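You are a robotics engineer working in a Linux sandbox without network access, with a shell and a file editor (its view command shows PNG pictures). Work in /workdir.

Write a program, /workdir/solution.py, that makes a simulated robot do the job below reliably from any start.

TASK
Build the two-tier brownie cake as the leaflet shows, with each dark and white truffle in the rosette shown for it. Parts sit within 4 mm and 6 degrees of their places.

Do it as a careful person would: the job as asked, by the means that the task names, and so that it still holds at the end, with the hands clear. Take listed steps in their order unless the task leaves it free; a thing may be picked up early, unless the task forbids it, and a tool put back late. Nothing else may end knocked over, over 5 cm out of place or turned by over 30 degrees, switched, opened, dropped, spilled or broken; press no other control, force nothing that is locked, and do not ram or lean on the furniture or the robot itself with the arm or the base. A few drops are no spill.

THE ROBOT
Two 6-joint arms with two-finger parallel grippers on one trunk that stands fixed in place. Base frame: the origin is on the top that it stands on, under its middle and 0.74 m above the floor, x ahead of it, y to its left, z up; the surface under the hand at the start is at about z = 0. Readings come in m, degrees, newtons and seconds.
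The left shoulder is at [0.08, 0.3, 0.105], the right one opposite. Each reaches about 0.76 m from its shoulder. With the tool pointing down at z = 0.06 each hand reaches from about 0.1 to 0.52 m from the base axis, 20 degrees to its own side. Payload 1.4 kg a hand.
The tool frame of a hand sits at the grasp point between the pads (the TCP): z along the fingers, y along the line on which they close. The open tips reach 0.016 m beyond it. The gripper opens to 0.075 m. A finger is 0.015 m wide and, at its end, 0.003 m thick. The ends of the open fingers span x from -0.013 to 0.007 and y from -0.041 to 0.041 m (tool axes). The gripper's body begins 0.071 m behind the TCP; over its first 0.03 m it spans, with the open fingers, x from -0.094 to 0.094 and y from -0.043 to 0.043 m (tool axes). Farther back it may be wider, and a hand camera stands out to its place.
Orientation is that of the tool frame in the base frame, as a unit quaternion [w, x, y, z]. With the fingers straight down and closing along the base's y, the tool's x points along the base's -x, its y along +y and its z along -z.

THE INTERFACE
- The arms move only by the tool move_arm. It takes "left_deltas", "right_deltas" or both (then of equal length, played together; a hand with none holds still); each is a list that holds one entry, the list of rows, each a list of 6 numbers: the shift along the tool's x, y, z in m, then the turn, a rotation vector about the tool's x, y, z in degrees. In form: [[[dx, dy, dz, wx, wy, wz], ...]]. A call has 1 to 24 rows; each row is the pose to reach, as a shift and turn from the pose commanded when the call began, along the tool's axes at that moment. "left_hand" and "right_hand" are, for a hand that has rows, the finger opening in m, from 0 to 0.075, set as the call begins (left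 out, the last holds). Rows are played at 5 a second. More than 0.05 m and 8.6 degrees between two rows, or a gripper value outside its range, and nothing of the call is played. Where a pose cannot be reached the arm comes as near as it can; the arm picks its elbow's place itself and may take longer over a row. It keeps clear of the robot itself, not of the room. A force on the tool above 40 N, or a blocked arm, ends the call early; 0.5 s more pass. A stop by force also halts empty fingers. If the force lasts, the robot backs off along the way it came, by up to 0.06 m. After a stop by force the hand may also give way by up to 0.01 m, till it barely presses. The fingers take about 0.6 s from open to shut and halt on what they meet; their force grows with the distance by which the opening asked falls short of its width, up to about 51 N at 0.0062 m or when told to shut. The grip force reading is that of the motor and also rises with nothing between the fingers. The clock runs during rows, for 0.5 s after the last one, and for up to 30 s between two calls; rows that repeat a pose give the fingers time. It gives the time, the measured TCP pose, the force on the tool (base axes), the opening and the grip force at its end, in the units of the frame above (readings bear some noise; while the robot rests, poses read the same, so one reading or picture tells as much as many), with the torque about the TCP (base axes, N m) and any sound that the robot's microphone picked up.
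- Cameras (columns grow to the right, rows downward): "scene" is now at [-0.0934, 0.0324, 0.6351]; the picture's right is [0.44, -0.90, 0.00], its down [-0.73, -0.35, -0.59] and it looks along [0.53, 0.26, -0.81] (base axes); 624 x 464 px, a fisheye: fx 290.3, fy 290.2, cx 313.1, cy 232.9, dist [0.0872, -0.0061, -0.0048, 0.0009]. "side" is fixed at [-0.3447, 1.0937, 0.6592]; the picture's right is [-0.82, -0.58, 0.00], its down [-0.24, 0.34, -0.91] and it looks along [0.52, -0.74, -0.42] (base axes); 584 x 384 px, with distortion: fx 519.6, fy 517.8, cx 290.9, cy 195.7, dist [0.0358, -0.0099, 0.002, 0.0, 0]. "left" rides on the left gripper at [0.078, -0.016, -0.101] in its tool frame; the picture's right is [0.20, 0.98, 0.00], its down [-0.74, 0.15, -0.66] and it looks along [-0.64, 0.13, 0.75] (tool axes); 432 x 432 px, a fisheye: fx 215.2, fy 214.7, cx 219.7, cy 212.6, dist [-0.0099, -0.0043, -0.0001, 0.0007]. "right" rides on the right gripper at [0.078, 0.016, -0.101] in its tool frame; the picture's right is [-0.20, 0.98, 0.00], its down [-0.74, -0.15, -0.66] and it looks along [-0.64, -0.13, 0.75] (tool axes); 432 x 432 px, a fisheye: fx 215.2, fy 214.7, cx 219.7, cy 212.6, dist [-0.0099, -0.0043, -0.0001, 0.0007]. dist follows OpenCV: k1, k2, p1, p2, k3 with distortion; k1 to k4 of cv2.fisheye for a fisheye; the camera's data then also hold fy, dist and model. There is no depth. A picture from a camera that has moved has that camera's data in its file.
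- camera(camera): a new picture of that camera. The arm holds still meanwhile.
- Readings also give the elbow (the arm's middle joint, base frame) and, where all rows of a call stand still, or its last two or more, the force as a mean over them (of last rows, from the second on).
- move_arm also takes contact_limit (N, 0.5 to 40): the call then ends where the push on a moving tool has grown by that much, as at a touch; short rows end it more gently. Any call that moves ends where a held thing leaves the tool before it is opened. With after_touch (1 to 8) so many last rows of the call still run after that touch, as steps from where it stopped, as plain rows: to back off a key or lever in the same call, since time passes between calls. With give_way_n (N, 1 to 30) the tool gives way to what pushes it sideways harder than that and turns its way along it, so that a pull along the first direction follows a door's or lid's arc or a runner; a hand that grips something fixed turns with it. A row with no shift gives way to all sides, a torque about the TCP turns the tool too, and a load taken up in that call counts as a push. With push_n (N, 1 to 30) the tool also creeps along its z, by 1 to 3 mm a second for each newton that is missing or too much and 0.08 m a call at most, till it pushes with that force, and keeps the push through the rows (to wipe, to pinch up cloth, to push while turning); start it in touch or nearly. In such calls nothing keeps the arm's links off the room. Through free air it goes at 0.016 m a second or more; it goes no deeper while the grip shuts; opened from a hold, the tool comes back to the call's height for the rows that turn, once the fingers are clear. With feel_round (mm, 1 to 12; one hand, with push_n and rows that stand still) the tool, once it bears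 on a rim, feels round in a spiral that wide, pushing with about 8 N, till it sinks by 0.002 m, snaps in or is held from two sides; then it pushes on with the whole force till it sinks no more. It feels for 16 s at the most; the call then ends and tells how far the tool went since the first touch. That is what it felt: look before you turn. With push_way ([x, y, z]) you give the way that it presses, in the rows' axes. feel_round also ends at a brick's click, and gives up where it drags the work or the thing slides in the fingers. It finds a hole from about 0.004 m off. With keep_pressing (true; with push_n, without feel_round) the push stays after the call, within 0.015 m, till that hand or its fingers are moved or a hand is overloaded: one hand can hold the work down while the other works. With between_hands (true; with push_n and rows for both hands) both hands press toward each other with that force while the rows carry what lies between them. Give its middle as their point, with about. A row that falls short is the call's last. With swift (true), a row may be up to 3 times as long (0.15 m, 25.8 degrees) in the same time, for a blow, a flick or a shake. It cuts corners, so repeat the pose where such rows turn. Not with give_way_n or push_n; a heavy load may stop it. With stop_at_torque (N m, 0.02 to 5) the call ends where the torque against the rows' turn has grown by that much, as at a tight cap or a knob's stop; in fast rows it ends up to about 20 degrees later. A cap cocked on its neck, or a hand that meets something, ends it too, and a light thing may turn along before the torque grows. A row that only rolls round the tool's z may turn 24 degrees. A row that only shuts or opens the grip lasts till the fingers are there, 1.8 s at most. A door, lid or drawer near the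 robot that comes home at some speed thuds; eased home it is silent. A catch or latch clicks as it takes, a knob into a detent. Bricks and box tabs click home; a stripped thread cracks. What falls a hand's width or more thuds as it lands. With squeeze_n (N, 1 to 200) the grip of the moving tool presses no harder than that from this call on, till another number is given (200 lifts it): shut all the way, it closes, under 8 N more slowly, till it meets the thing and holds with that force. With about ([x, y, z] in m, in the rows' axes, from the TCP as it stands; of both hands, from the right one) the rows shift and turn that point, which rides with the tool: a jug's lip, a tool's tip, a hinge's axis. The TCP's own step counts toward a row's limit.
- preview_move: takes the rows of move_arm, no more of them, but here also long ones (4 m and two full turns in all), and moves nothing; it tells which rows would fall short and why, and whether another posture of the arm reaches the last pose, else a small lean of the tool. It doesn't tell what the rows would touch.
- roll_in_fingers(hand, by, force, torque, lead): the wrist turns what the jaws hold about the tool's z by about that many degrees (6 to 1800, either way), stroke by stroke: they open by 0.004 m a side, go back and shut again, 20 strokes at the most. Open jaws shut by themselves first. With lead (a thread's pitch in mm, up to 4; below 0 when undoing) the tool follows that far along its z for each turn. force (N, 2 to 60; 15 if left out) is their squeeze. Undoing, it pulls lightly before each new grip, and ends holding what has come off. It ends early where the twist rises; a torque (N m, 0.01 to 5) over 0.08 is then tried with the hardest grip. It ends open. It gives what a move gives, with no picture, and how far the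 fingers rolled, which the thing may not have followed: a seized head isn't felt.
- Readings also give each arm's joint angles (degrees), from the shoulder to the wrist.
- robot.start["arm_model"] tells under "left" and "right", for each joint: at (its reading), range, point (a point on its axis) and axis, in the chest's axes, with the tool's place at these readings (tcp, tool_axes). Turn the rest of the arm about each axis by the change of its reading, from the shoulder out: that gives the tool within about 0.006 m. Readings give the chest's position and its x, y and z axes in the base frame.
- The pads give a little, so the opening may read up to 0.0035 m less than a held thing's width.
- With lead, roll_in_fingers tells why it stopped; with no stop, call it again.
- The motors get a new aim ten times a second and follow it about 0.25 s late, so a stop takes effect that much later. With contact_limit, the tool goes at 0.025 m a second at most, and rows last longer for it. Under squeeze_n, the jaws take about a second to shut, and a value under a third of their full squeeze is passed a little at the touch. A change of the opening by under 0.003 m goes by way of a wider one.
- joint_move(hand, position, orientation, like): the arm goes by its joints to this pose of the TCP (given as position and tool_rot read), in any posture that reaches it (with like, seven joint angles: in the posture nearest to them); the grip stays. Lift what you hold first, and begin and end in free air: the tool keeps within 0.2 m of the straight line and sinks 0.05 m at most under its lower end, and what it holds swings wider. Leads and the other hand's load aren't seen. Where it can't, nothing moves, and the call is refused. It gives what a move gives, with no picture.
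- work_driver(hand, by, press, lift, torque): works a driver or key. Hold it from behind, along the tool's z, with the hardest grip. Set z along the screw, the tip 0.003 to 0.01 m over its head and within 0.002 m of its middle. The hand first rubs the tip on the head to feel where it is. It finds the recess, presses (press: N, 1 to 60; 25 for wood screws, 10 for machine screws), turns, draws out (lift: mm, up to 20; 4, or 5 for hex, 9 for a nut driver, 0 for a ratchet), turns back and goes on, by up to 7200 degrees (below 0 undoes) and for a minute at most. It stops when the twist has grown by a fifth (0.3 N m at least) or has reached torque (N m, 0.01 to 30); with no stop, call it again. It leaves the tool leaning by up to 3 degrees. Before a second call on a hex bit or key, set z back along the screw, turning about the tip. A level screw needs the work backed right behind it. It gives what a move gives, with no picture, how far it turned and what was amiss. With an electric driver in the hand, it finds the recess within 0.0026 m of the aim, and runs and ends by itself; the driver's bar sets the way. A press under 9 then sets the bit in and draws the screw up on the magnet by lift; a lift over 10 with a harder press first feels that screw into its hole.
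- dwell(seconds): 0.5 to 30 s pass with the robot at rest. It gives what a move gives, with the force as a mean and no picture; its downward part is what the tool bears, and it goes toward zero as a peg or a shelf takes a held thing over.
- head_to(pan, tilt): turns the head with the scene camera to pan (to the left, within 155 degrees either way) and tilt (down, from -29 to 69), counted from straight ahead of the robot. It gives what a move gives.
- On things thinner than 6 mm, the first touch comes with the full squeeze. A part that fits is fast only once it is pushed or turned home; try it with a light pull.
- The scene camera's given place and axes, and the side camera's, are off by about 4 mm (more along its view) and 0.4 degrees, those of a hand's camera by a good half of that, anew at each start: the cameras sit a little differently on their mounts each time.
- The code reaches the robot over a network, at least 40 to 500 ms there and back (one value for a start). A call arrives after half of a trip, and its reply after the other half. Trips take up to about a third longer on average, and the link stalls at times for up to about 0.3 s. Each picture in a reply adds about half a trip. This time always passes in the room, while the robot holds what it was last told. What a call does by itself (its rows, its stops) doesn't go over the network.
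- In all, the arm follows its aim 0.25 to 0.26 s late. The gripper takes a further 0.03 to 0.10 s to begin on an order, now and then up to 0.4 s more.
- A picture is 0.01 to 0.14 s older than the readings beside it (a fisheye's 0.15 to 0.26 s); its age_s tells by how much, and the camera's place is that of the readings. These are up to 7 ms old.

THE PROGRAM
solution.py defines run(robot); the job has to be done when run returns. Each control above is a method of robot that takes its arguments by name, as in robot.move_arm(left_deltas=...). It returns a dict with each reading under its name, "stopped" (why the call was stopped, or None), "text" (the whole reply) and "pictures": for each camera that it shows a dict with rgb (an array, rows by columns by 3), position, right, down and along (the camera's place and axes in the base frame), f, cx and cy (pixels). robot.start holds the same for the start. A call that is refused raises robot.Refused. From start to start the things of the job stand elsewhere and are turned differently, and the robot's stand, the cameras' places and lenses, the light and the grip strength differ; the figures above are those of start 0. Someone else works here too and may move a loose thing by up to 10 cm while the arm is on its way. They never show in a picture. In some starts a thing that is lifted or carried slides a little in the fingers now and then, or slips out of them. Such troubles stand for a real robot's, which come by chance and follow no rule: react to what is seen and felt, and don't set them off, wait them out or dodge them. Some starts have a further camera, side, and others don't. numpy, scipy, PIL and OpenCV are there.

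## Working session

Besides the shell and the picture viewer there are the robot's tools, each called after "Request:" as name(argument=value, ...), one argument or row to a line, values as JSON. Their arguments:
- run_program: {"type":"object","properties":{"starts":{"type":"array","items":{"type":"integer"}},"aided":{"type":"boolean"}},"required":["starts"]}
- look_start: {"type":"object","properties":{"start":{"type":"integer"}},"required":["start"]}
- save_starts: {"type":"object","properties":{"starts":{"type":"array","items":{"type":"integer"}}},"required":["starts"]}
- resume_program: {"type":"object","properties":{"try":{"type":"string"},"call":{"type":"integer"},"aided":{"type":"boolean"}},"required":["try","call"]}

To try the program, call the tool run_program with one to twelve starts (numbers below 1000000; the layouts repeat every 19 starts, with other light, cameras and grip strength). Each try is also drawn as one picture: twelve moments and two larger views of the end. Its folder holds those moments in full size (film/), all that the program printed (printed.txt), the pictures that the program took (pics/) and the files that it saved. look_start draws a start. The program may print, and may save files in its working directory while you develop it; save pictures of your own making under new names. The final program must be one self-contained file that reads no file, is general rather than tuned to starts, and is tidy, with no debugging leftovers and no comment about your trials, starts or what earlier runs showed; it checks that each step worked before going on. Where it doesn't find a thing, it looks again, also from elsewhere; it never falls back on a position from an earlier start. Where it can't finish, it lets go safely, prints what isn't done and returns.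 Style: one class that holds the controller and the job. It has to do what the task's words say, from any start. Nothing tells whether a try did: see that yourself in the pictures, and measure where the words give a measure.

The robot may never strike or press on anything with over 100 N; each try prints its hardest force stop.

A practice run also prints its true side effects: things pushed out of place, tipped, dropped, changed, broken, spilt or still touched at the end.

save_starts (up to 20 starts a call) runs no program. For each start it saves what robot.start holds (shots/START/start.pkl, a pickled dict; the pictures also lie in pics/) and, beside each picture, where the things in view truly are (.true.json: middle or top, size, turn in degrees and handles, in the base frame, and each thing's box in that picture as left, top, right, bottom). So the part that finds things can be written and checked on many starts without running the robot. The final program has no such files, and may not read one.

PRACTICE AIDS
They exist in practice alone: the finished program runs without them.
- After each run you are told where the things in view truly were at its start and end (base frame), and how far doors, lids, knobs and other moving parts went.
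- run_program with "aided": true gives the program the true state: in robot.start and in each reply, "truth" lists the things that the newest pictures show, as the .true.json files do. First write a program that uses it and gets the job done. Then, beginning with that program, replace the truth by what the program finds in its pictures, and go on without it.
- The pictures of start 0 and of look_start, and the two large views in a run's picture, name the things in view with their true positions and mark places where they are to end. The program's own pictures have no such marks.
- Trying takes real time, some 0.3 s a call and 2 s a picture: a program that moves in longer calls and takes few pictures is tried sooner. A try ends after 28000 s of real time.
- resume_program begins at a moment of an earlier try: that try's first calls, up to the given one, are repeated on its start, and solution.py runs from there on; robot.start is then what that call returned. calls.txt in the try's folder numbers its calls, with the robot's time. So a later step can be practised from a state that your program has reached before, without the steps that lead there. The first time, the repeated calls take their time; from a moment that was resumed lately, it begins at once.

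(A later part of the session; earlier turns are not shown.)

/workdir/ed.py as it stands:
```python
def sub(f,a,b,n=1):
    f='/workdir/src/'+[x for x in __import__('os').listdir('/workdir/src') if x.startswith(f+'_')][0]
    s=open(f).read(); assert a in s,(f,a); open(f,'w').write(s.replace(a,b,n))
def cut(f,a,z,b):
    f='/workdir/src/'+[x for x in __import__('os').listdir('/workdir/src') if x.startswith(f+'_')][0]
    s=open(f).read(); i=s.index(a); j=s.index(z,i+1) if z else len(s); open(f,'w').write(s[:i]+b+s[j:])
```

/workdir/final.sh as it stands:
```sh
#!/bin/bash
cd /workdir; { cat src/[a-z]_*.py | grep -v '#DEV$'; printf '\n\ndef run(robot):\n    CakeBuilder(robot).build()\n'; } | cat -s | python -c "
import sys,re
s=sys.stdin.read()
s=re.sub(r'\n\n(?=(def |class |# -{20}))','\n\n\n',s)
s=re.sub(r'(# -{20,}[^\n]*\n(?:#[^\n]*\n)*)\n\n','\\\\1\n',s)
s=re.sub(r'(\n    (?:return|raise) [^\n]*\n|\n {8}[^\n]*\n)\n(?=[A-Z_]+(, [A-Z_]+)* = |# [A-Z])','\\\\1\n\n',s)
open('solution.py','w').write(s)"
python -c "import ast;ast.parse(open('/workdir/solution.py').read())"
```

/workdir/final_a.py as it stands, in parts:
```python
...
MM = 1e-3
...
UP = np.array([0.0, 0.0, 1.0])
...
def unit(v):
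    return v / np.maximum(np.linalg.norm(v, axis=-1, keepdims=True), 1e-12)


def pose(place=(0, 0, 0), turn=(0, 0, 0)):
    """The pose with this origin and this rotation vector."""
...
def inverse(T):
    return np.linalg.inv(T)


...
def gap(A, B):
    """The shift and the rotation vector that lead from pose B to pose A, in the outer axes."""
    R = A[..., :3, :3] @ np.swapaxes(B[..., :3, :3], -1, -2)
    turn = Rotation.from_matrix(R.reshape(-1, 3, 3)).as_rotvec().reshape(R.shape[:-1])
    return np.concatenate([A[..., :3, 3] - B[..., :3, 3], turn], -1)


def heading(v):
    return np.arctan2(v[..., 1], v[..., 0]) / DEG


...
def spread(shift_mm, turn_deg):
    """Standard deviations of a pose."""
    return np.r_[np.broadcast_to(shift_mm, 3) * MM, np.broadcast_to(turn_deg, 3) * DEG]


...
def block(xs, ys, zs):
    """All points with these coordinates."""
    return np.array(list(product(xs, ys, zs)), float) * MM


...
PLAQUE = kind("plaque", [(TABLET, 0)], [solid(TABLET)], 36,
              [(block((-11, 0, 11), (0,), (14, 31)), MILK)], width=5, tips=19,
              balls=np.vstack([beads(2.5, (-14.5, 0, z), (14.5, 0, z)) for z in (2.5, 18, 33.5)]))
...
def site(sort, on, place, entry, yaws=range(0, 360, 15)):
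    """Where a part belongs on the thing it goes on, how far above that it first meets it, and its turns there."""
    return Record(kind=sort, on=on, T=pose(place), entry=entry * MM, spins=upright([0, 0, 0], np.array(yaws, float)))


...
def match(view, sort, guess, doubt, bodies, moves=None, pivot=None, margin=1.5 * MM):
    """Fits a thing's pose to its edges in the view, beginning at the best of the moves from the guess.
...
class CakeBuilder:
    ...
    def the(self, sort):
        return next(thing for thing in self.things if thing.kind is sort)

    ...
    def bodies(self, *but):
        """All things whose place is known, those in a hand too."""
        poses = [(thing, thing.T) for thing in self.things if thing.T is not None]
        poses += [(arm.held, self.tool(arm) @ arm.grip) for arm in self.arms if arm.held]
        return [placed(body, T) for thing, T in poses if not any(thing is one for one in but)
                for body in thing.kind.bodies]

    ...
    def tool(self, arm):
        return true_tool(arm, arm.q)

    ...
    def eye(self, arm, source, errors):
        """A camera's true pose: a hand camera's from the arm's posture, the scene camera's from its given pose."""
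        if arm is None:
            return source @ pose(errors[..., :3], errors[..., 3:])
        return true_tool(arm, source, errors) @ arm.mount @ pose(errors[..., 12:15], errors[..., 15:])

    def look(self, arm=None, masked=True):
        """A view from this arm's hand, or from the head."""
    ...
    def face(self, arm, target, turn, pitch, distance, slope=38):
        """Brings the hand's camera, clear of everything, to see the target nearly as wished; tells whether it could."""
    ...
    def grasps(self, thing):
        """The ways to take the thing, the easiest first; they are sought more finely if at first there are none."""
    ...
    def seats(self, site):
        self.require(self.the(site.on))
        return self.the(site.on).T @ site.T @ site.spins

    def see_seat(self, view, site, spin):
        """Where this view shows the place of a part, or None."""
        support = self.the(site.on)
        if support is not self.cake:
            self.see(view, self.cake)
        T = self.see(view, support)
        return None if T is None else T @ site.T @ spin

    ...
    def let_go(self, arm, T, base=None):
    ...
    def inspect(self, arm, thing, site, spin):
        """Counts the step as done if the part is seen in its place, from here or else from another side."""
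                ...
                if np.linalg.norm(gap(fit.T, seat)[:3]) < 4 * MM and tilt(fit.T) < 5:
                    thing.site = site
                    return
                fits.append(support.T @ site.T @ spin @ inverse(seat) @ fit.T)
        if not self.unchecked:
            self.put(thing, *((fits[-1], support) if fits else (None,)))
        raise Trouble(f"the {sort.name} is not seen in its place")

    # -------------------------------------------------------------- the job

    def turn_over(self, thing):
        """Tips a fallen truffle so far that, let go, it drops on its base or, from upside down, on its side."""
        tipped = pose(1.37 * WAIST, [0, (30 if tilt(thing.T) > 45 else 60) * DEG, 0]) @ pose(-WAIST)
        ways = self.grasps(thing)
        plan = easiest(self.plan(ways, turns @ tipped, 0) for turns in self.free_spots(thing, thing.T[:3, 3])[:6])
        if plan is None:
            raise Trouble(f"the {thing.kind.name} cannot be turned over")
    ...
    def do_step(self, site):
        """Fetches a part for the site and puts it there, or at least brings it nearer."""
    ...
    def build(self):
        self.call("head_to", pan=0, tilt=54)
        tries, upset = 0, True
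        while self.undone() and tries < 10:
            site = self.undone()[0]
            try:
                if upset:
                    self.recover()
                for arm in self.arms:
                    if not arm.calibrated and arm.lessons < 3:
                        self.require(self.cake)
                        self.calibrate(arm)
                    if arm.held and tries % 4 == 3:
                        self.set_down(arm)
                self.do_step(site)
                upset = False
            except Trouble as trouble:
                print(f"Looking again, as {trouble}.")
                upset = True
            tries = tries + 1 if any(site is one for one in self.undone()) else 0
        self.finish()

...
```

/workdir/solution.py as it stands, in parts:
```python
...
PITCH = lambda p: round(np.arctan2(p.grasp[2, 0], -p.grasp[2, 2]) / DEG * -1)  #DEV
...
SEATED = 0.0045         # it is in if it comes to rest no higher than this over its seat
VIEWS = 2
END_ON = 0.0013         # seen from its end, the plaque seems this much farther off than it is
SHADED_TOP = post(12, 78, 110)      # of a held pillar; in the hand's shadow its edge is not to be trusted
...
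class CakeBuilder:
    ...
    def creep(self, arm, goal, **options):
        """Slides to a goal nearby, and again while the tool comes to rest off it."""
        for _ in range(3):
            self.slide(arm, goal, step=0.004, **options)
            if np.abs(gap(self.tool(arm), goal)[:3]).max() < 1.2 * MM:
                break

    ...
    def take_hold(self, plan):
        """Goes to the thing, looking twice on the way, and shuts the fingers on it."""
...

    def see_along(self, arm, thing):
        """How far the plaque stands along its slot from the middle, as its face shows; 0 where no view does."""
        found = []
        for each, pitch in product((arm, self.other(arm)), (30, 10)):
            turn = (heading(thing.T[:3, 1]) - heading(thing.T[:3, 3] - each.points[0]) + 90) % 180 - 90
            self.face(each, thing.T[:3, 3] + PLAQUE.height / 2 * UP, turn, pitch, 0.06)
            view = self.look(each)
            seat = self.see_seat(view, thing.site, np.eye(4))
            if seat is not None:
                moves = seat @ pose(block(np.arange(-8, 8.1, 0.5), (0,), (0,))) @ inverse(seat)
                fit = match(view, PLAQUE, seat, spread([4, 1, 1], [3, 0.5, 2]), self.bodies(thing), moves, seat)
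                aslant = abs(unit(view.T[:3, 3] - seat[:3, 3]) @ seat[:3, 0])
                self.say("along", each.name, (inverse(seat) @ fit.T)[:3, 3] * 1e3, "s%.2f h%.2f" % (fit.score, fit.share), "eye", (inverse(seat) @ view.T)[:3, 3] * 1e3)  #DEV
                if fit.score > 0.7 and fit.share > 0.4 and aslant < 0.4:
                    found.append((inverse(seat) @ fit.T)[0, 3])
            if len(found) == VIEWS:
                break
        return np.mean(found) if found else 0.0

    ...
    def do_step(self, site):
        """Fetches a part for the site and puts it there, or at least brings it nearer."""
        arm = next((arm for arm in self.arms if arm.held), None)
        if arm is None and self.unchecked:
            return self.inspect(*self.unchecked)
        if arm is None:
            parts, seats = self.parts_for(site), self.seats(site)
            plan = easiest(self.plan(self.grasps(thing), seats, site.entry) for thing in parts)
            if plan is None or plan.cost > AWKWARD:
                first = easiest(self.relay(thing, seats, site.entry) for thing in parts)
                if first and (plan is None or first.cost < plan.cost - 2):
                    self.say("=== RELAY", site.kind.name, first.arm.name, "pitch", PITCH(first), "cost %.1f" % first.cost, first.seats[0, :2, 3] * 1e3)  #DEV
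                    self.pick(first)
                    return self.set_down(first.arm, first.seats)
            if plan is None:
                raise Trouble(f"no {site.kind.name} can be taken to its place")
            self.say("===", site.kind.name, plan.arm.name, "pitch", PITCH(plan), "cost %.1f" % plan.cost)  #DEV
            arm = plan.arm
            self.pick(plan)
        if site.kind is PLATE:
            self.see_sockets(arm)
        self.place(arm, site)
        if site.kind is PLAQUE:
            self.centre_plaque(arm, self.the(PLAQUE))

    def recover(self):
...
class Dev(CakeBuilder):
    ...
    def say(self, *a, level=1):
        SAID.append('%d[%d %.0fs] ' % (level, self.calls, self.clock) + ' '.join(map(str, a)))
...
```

```bash
cd /workdir && grep -n -A6 "^def layer" runs/021_start102/solution.py runs/017_start57/solution.py | cut -c1-200; grep -n -A22 "def pick" runs/021_start102/solution.py | tail -3; grep -n -B1 -A14 "at grasp" runs/021_start102/solution.py | cut -c1-170; W=200 ./sd 21 102 2 386 460 | head -50
```

```text
runs/021_start102/solution.py:329:def layer(name, height, hole, colour, *edges):
runs/021_start102/solution.py-330-    outlines = [(lathe((29.7, 0), (29.7, height)), 0), (lathe((hole, height)), 1), *(edges or [(lathe((29.7, height)), 0)])]
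runs/021_start102/solution.py-331-    return kind(name, outlines, [post(29.7, 0, height)], height, [(lathe((13, height), (23, height), sides=7), colour)],
runs/021_start102/solution.py-332-                lathe((47, height / 2), sides=10), balls=hoop(29.7, height / 2, height / 2), width=59, tips=5)
runs/021_start102/solution.py-333-
runs/021_start102/solution.py-334-
runs/021_start102/solution.py-335-CAKE = kind("cake", [], [post(118, 0, 4), post(100, 0, 53.5), solid(block((-18, 18), (-95, -78), (50, 61)))]
--
runs/017_start57/solution.py:327:def layer(name, height, hole, colour, icing=None):
runs/017_start57/solution.py-328-    top = (lathe((icing, height + 0.7)), -1) if icing else (lathe((29.7, height)), 0)
runs/017_start57/solution.py-329-    outlines = [(lathe((29.7, 0), (29.7, height)), 0), top, (lathe((hole, height)), 1)]
runs/017_start57/solution.py-330-    return kind(name, outlines, [post(29.7, 0, height)], height, [(lathe((13, height), (23, height), sides=7), colour)],
runs/017_start57/solution.py-331-                lathe((47, height / 2), sides=10), balls=hoop(29.7, height / 2, height / 2), width=59, tips=5)
runs/017_start57/solution.py-332-
runs/017_start57/solution.py-333-
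1240-            if np.abs(gap(self.tool(arm), grasp)[:3]).max() < 1.2 * MM:
1241-                break
1242-        self.say("at grasp", gap(self.tool(arm), grasp) * ([1e3] * 3 + [57] * 3), level=2)  #DEV
1241-                break
1242:        self.say("at grasp", gap(self.tool(arm), grasp) * ([1e3] * 3 + [57] * 3), level=2)  #DEV
1243-        grip = centred(inverse(self.tool(arm)) @ T, sort)
1244-        self.set_fingers(arm, 0, rows=7, squeeze_n=sort.squeeze)
1245-        if not sort.width - 5 * MM < arm.width < sort.width + 3 * MM:
1246-            raise Trouble(f"the fingers did not close on the {sort.name}")
1247-        self.put(thing, None)
1248-        arm.held, arm.grip, arm.taken = thing, grip, grip
1249-        self.slide(arm, lifted(self.tool(arm), 0.02), step=0.005, rest=0, free=False)
1250-        self.rise(arm, hover(sort) - 0.02)
1251-        thing.failed.pop()
1252-
1253-    def see_load(self, view, pressed=False):
1254-        """Measures how the held thing sits between the fingers.
1255-
1256-        One camera cannot tell a slide downward from a shift toward it. So the fit keeps close to the grip
[386] see tier plate [0.1 -0.2 1.2 0 -0.1 -0.4] s0.87 h0.69 chi -1
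[386] CHECK brownie layer [0.3 -0.4 -1 -0.3 0.2 0] s0.89 h0.65 
[386] === coffee sponge layer left pitch 24.0 cost 3.3
[390] see coffee sponge layer [0.5 0.5 -0.3 -0 0.1 -0] s0.93 h1.00 chi 2
[392] see coffee sponge layer [0.4 0.6 -0.4 0 0.1 -0.1] s0.93 h1.00 chi 3
[394] at grasp [0.5 0 1 -0.2 -0 0]
[397] NOTE stopped in row 6 (left hand): the held thing left the tool; the commanded pose is now the measured one []
[397] TROUBLE the left arm stopped: stopped in row 6 (left hand): the held thing left the tool; the commanded pose is now the measured one
[407] found coffee sponge layer [183.6 -143.2 -0] m1.00 s1.00 h1.00
[407] === coffee sponge layer left pitch 24.0 cost 3.6
[411] see coffee sponge layer [0.1 -0.1 -0.1 -0.1 0.1 0.1] s0.93 h1.00 chi 1
[413] see coffee sponge layer [-0.2 -0 -0.4 -0.1 0 -0.1] s0.93 h1.00 chi 1
[415] at grasp [-0.1 -0.6 0.8 -0.3 -0.1 0]
[418] NOTE stopped in row 6 (left hand): the held thing left the tool; the commanded pose is now the measured one []
[418] TROUBLE the left arm stopped: stopped in row 6 (left hand): the held thing left the tool; the commanded pose is now the measured one
[426] found coffee sponge layer [182.9 -143.8 -0.1] m1.00 s0.99 h1.00
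[426] === coffee sponge layer left pitch 24.0 cost 3.7
[430] see coffee sponge layer [-0 -0 -0.3 -0 0.1 0.1] s0.91 h1.00 chi 1
[432] see coffee sponge layer [-0.3 0.2 -0.6 -0.1 0.1 0.2] s0.91 h1.00 chi 3
[434] at grasp [0.3 -0.4 1 -0.1 0.1 0.1]
[440] load [1.4 -0 0.1 -0.2 -0.4 0] s0.80 h0.84 w57.0 
[440] load [0.5 -0.1 0.6 -0.4 -0.4 0] s0.84 h0.84 w57.0 
[440] see tier plate [-0.6 -0.1 1.7 0 0.4 1.7] s0.95 h0.69 chi -1
[442] load [1.4 -0.2 0.2 -0.4 -0.5 -0] s0.82 h0.84 w57.0 
[442] load [0.7 -0.2 0.6 -0.4 -0.5 -0] s0.83 h0.84 w57.0 
[442] see tier plate [-0.6 0.1 2.5 -0 0.2 -1.7] s0.95 h0.56 chi -1
[446] sunk [1.8 -1 20.3]
[450] seat [0.9 -0.5 -3.6]
[455] see tier plate [-0.5 0.1 2 0.1 -0.2 0.1] s0.90 h0.58 chi -1
[455] CHECK coffee sponge layer [0.7 -0.4 -1.4 -0.4 0.1 -0.3] s0.86 h0.73 
[455] === iced top layer left pitch 24.0 cost 3.4
[458] see iced top layer [-0.1 0 -0.3 0 0 -0.1] s0.91 h1.00 chi 0
[460] see iced top layer [0.1 -0.2 -0.2 -0 0 0] s0.89 h1.00 chi 0
```

```bash
cd /workdir && cat > p1.py <<'EOF'
from ed import *
sub('d', "VIEWS = 2\n", "")
cut('h', "    def see_along(", "    # -------------------------------------------------------------- the job", '''    def see_along(self, thing):
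        """How far the plaque stands along its slot from the middle, as views of its face show; None if none does."""
        arms, found = sorted(self.arms, key=lambda arm: np.linalg.norm(gap(self.tool(arm), thing.T)[:3])), []
        for arm, pitch in product(arms, (30, 10)):
            turn = (heading(thing.T[:3, 1]) - heading(thing.T[:3, 3] - arm.points[0]) + 90) % 180 - 90
            self.face(arm, thing.T[:3, 3] + PLAQUE.height / 2 * UP, turn, pitch, 0.06)
            view = self.look(arm)
            seat = self.see_seat(view, thing.site, np.eye(4))
            if seat is not None:
                moves = seat @ pose(block(np.arange(-8, 8.1, 0.5), (0,), (0,))) @ inverse(seat)
                fit = match(view, PLAQUE, seat, spread([4, 1, 1], [3, 0.5, 2]), self.bodies(thing), moves, seat)
                aslant = abs(unit(view.T[:3, 3] - seat[:3, 3]) @ seat[:3, 0])
                self.say("along", arm.name, (inverse(seat) @ fit.T)[:3, 3] * 1e3, "s%.2f h%.2f" % (fit.score, fit.share), "eye", (inverse(seat) @ view.T)[:3, 3] * 1e3)  #DEV
                if fit.score > 0.7 and fit.share > 0.4 and aslant < 0.4:
                    found.append((inverse(seat) @ fit.T)[0, 3])
            if len(found) == 2:
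                break
        return np.mean(found) if found else None

    def centre_plaque(self, thing, site):
        """The slot leaves the plaque free along its length; takes hold of it again to slide it to the middle."""
        for rounds_left in (3, 2, 1, 0):
            off = self.see_along(thing)
            if off is not None and abs(off) < 1.8 * MM:
                return
            ways = self.grasps(thing) if off is not None and rounds_left else []
            if not ways:
                break
            print(f"The plaque stands {abs(off) / MM:.1f} mm off the middle of its slot; sliding it there.")
            self.say("=== SHIFT %.1f" % (off * 1e3), ways[0].arm.name, "pitch", PITCH(ways[0]), "cost %.1f" % ways[0].cost)  #DEV
            arm = ways[0].arm
            self.take_hold(ways[0])
            self.unchecked, seat = (arm, thing, site, np.eye(4)), self.seats(site)[0]
            start = self.tool(arm)  #DEV
            self.creep(arm, pose(1.5 * MM * UP - off * seat[:3, 0]) @ self.tool(arm), free=False)
            self.say("shifted", (self.tool(arm) - start)[:3, 3] @ seat[:3, :3] * 1e3)  #DEV
            self.let_go(arm, seat, self.cake)
            thing.failed.pop()
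            self.inspect(*self.unchecked)
        print("The plaque is in its slot, but was not seen to be in the middle of it.")

''')
sub('h', '''        if site.kind is PLAQUE:
            self.centre_plaque(arm, self.the(PLAQUE))
''', '')
sub('h', '''                self.do_step(site)
''', '''                self.do_step(site)
                if self.the(PLAQUE).site is site:
                    self.centre_plaque(self.the(PLAQUE), site)
''')
EOF
python p1.py && ./final.sh && awk 'length>120' solution.py | head; grep -n "DEV\|self.say\|self.tell" solution.py; wc -l solution.py; python -m pyflakes solution.py 2>&1 | head; diff final_a.py solution.py
```

```text
1724 solution.py
python3.13: No module named pyflakes
727,728c727,729
< def gape(sort):
<     return min(sort.width + 0.022, OPEN)
---
> def gape(thing):
>     """How far the fingers open to go round a thing; on the cake there is less room."""
>     return min(thing.kind.width + (LETTING_GO if thing.T[2, 3] > CAKE_TOP / 2 else 0.022), OPEN)
915a917,923
>     def creep(self, arm, goal, **options):
>         """Slides to a goal nearby, and again while the tool comes to rest off it."""
>         for _ in range(3):
>             self.slide(arm, goal, step=0.004, **options)
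>             if np.abs(gap(self.tool(arm), goal)[:3]).max() < 1.2 * MM:
>                 break
> 
1287c1295
<                 costs, above = self.strain(arm, poses, heights, gape(sort), [thing], shut=sort.width)
---
>                 costs, above = self.strain(arm, poses, heights, gape(thing), [thing], shut=sort.width)
1346c1354,1355
<     def pick(self, plan):
---
>     def take_hold(self, plan):
>         """Goes to the thing, looking twice on the way, and shuts the fingers on it."""
1349c1358
<         self.go(arm, plan.above, gape(sort))
---
>         self.go(arm, plan.above, gape(thing))
1362c1371
<             if self.room(arm, solve(arm, lifted(grasp, 2 * MM), arm.q)[0], gape(sort), but=[thing]) < -2 * MM:
---
>             if self.room(arm, solve(arm, lifted(grasp, 2 * MM), arm.q)[0], gape(thing), but=[thing]) < -2 * MM:
1367,1370c1376
<         for _ in range(3):
<             self.slide(arm, grasp, step=0.004)
<             if np.abs(gap(self.tool(arm), grasp)[:3]).max() < 1.2 * MM:
<                 break
---
>         self.creep(arm, grasp)
1376a1383,1386
> 
>     def pick(self, plan):
>         arm = plan.arm
>         self.take_hold(plan)
1378c1388
<         self.rise(arm, hover(sort) - 0.02)
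---
>         self.rise(arm, hover(plan.thing.kind) - 0.02)
1380c1390
<         thing.failed.pop()
---
>         plan.thing.failed.pop()
1570a1581,1617
>     def see_along(self, thing):
>         """How far the plaque stands along its slot from the middle, as views of its face show; None if none does."""
>         arms, found = sorted(self.arms, key=lambda arm: np.linalg.norm(gap(self.tool(arm), thing.T)[:3])), []
>         for arm, pitch in product(arms, (30, 10)):
>             turn = (heading(thing.T[:3, 1]) - heading(thing.T[:3, 3] - arm.points[0]) + 90) % 180 - 90
>             self.face(arm, thing.T[:3, 3] + PLAQUE.height / 2 * UP, turn, pitch, 0.06)
>             view = self.look(arm)
>             seat = self.see_seat(view, thing.site, np.eye(4))
>             if seat is not None:
>                 moves = seat @ pose(block(np.arange(-8, 8.1, 0.5), (0,), (0,))) @ inverse(seat)
>                 fit = match(view, PLAQUE, seat, spread([4, 1, 1], [3, 0.5, 2]), self.bodies(thing), moves, seat)
>                 aslant = abs(unit(view.T[:3, 3] - seat[:3, 3]) @ seat[:3, 0])
>                 if fit.score > 0.7 and fit.share > 0.4 and aslant < 0.4:
>                     found.append((inverse(seat) @ fit.T)[0, 3])
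>             if len(found) == 2:
>                 break
>         return np.mean(found) if found else None
> 
>     def centre_plaque(self, thing, site):
>         """The slot leaves the plaque free along its length; takes hold of it again to slide it to the middle."""
>         for rounds_left in (3, 2, 1, 0):
>             off = self.see_along(thing)
>             if off is not None and abs(off) < 1.8 * MM:
>                 return
>             ways = self.grasps(thing) if off is not None and rounds_left else []
>             if not ways:
>                 break
>             print(f"The plaque stands {abs(off) / MM:.1f} mm off the middle of its slot; sliding it there.")
>             arm = ways[0].arm
>             self.take_hold(ways[0])
>             self.unchecked, seat = (arm, thing, site, np.eye(4)), self.seats(site)[0]
>             self.creep(arm, pose(1.5 * MM * UP - off * seat[:3, 0]) @ self.tool(arm), free=False)
>             self.let_go(arm, seat, self.cake)
>             thing.failed.pop()
>             self.inspect(*self.unchecked)
>         print("The plaque is in its slot, but was not seen to be in the middle of it.")
> 
1653a1701,1702
>                 if self.the(PLAQUE).site is site:
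>                     self.centre_plaque(self.the(PLAQUE), site)
```

```bash
cd /workdir && cp solution.py final_b.py && cp -r src src_v8
```

```text
(no output)
```

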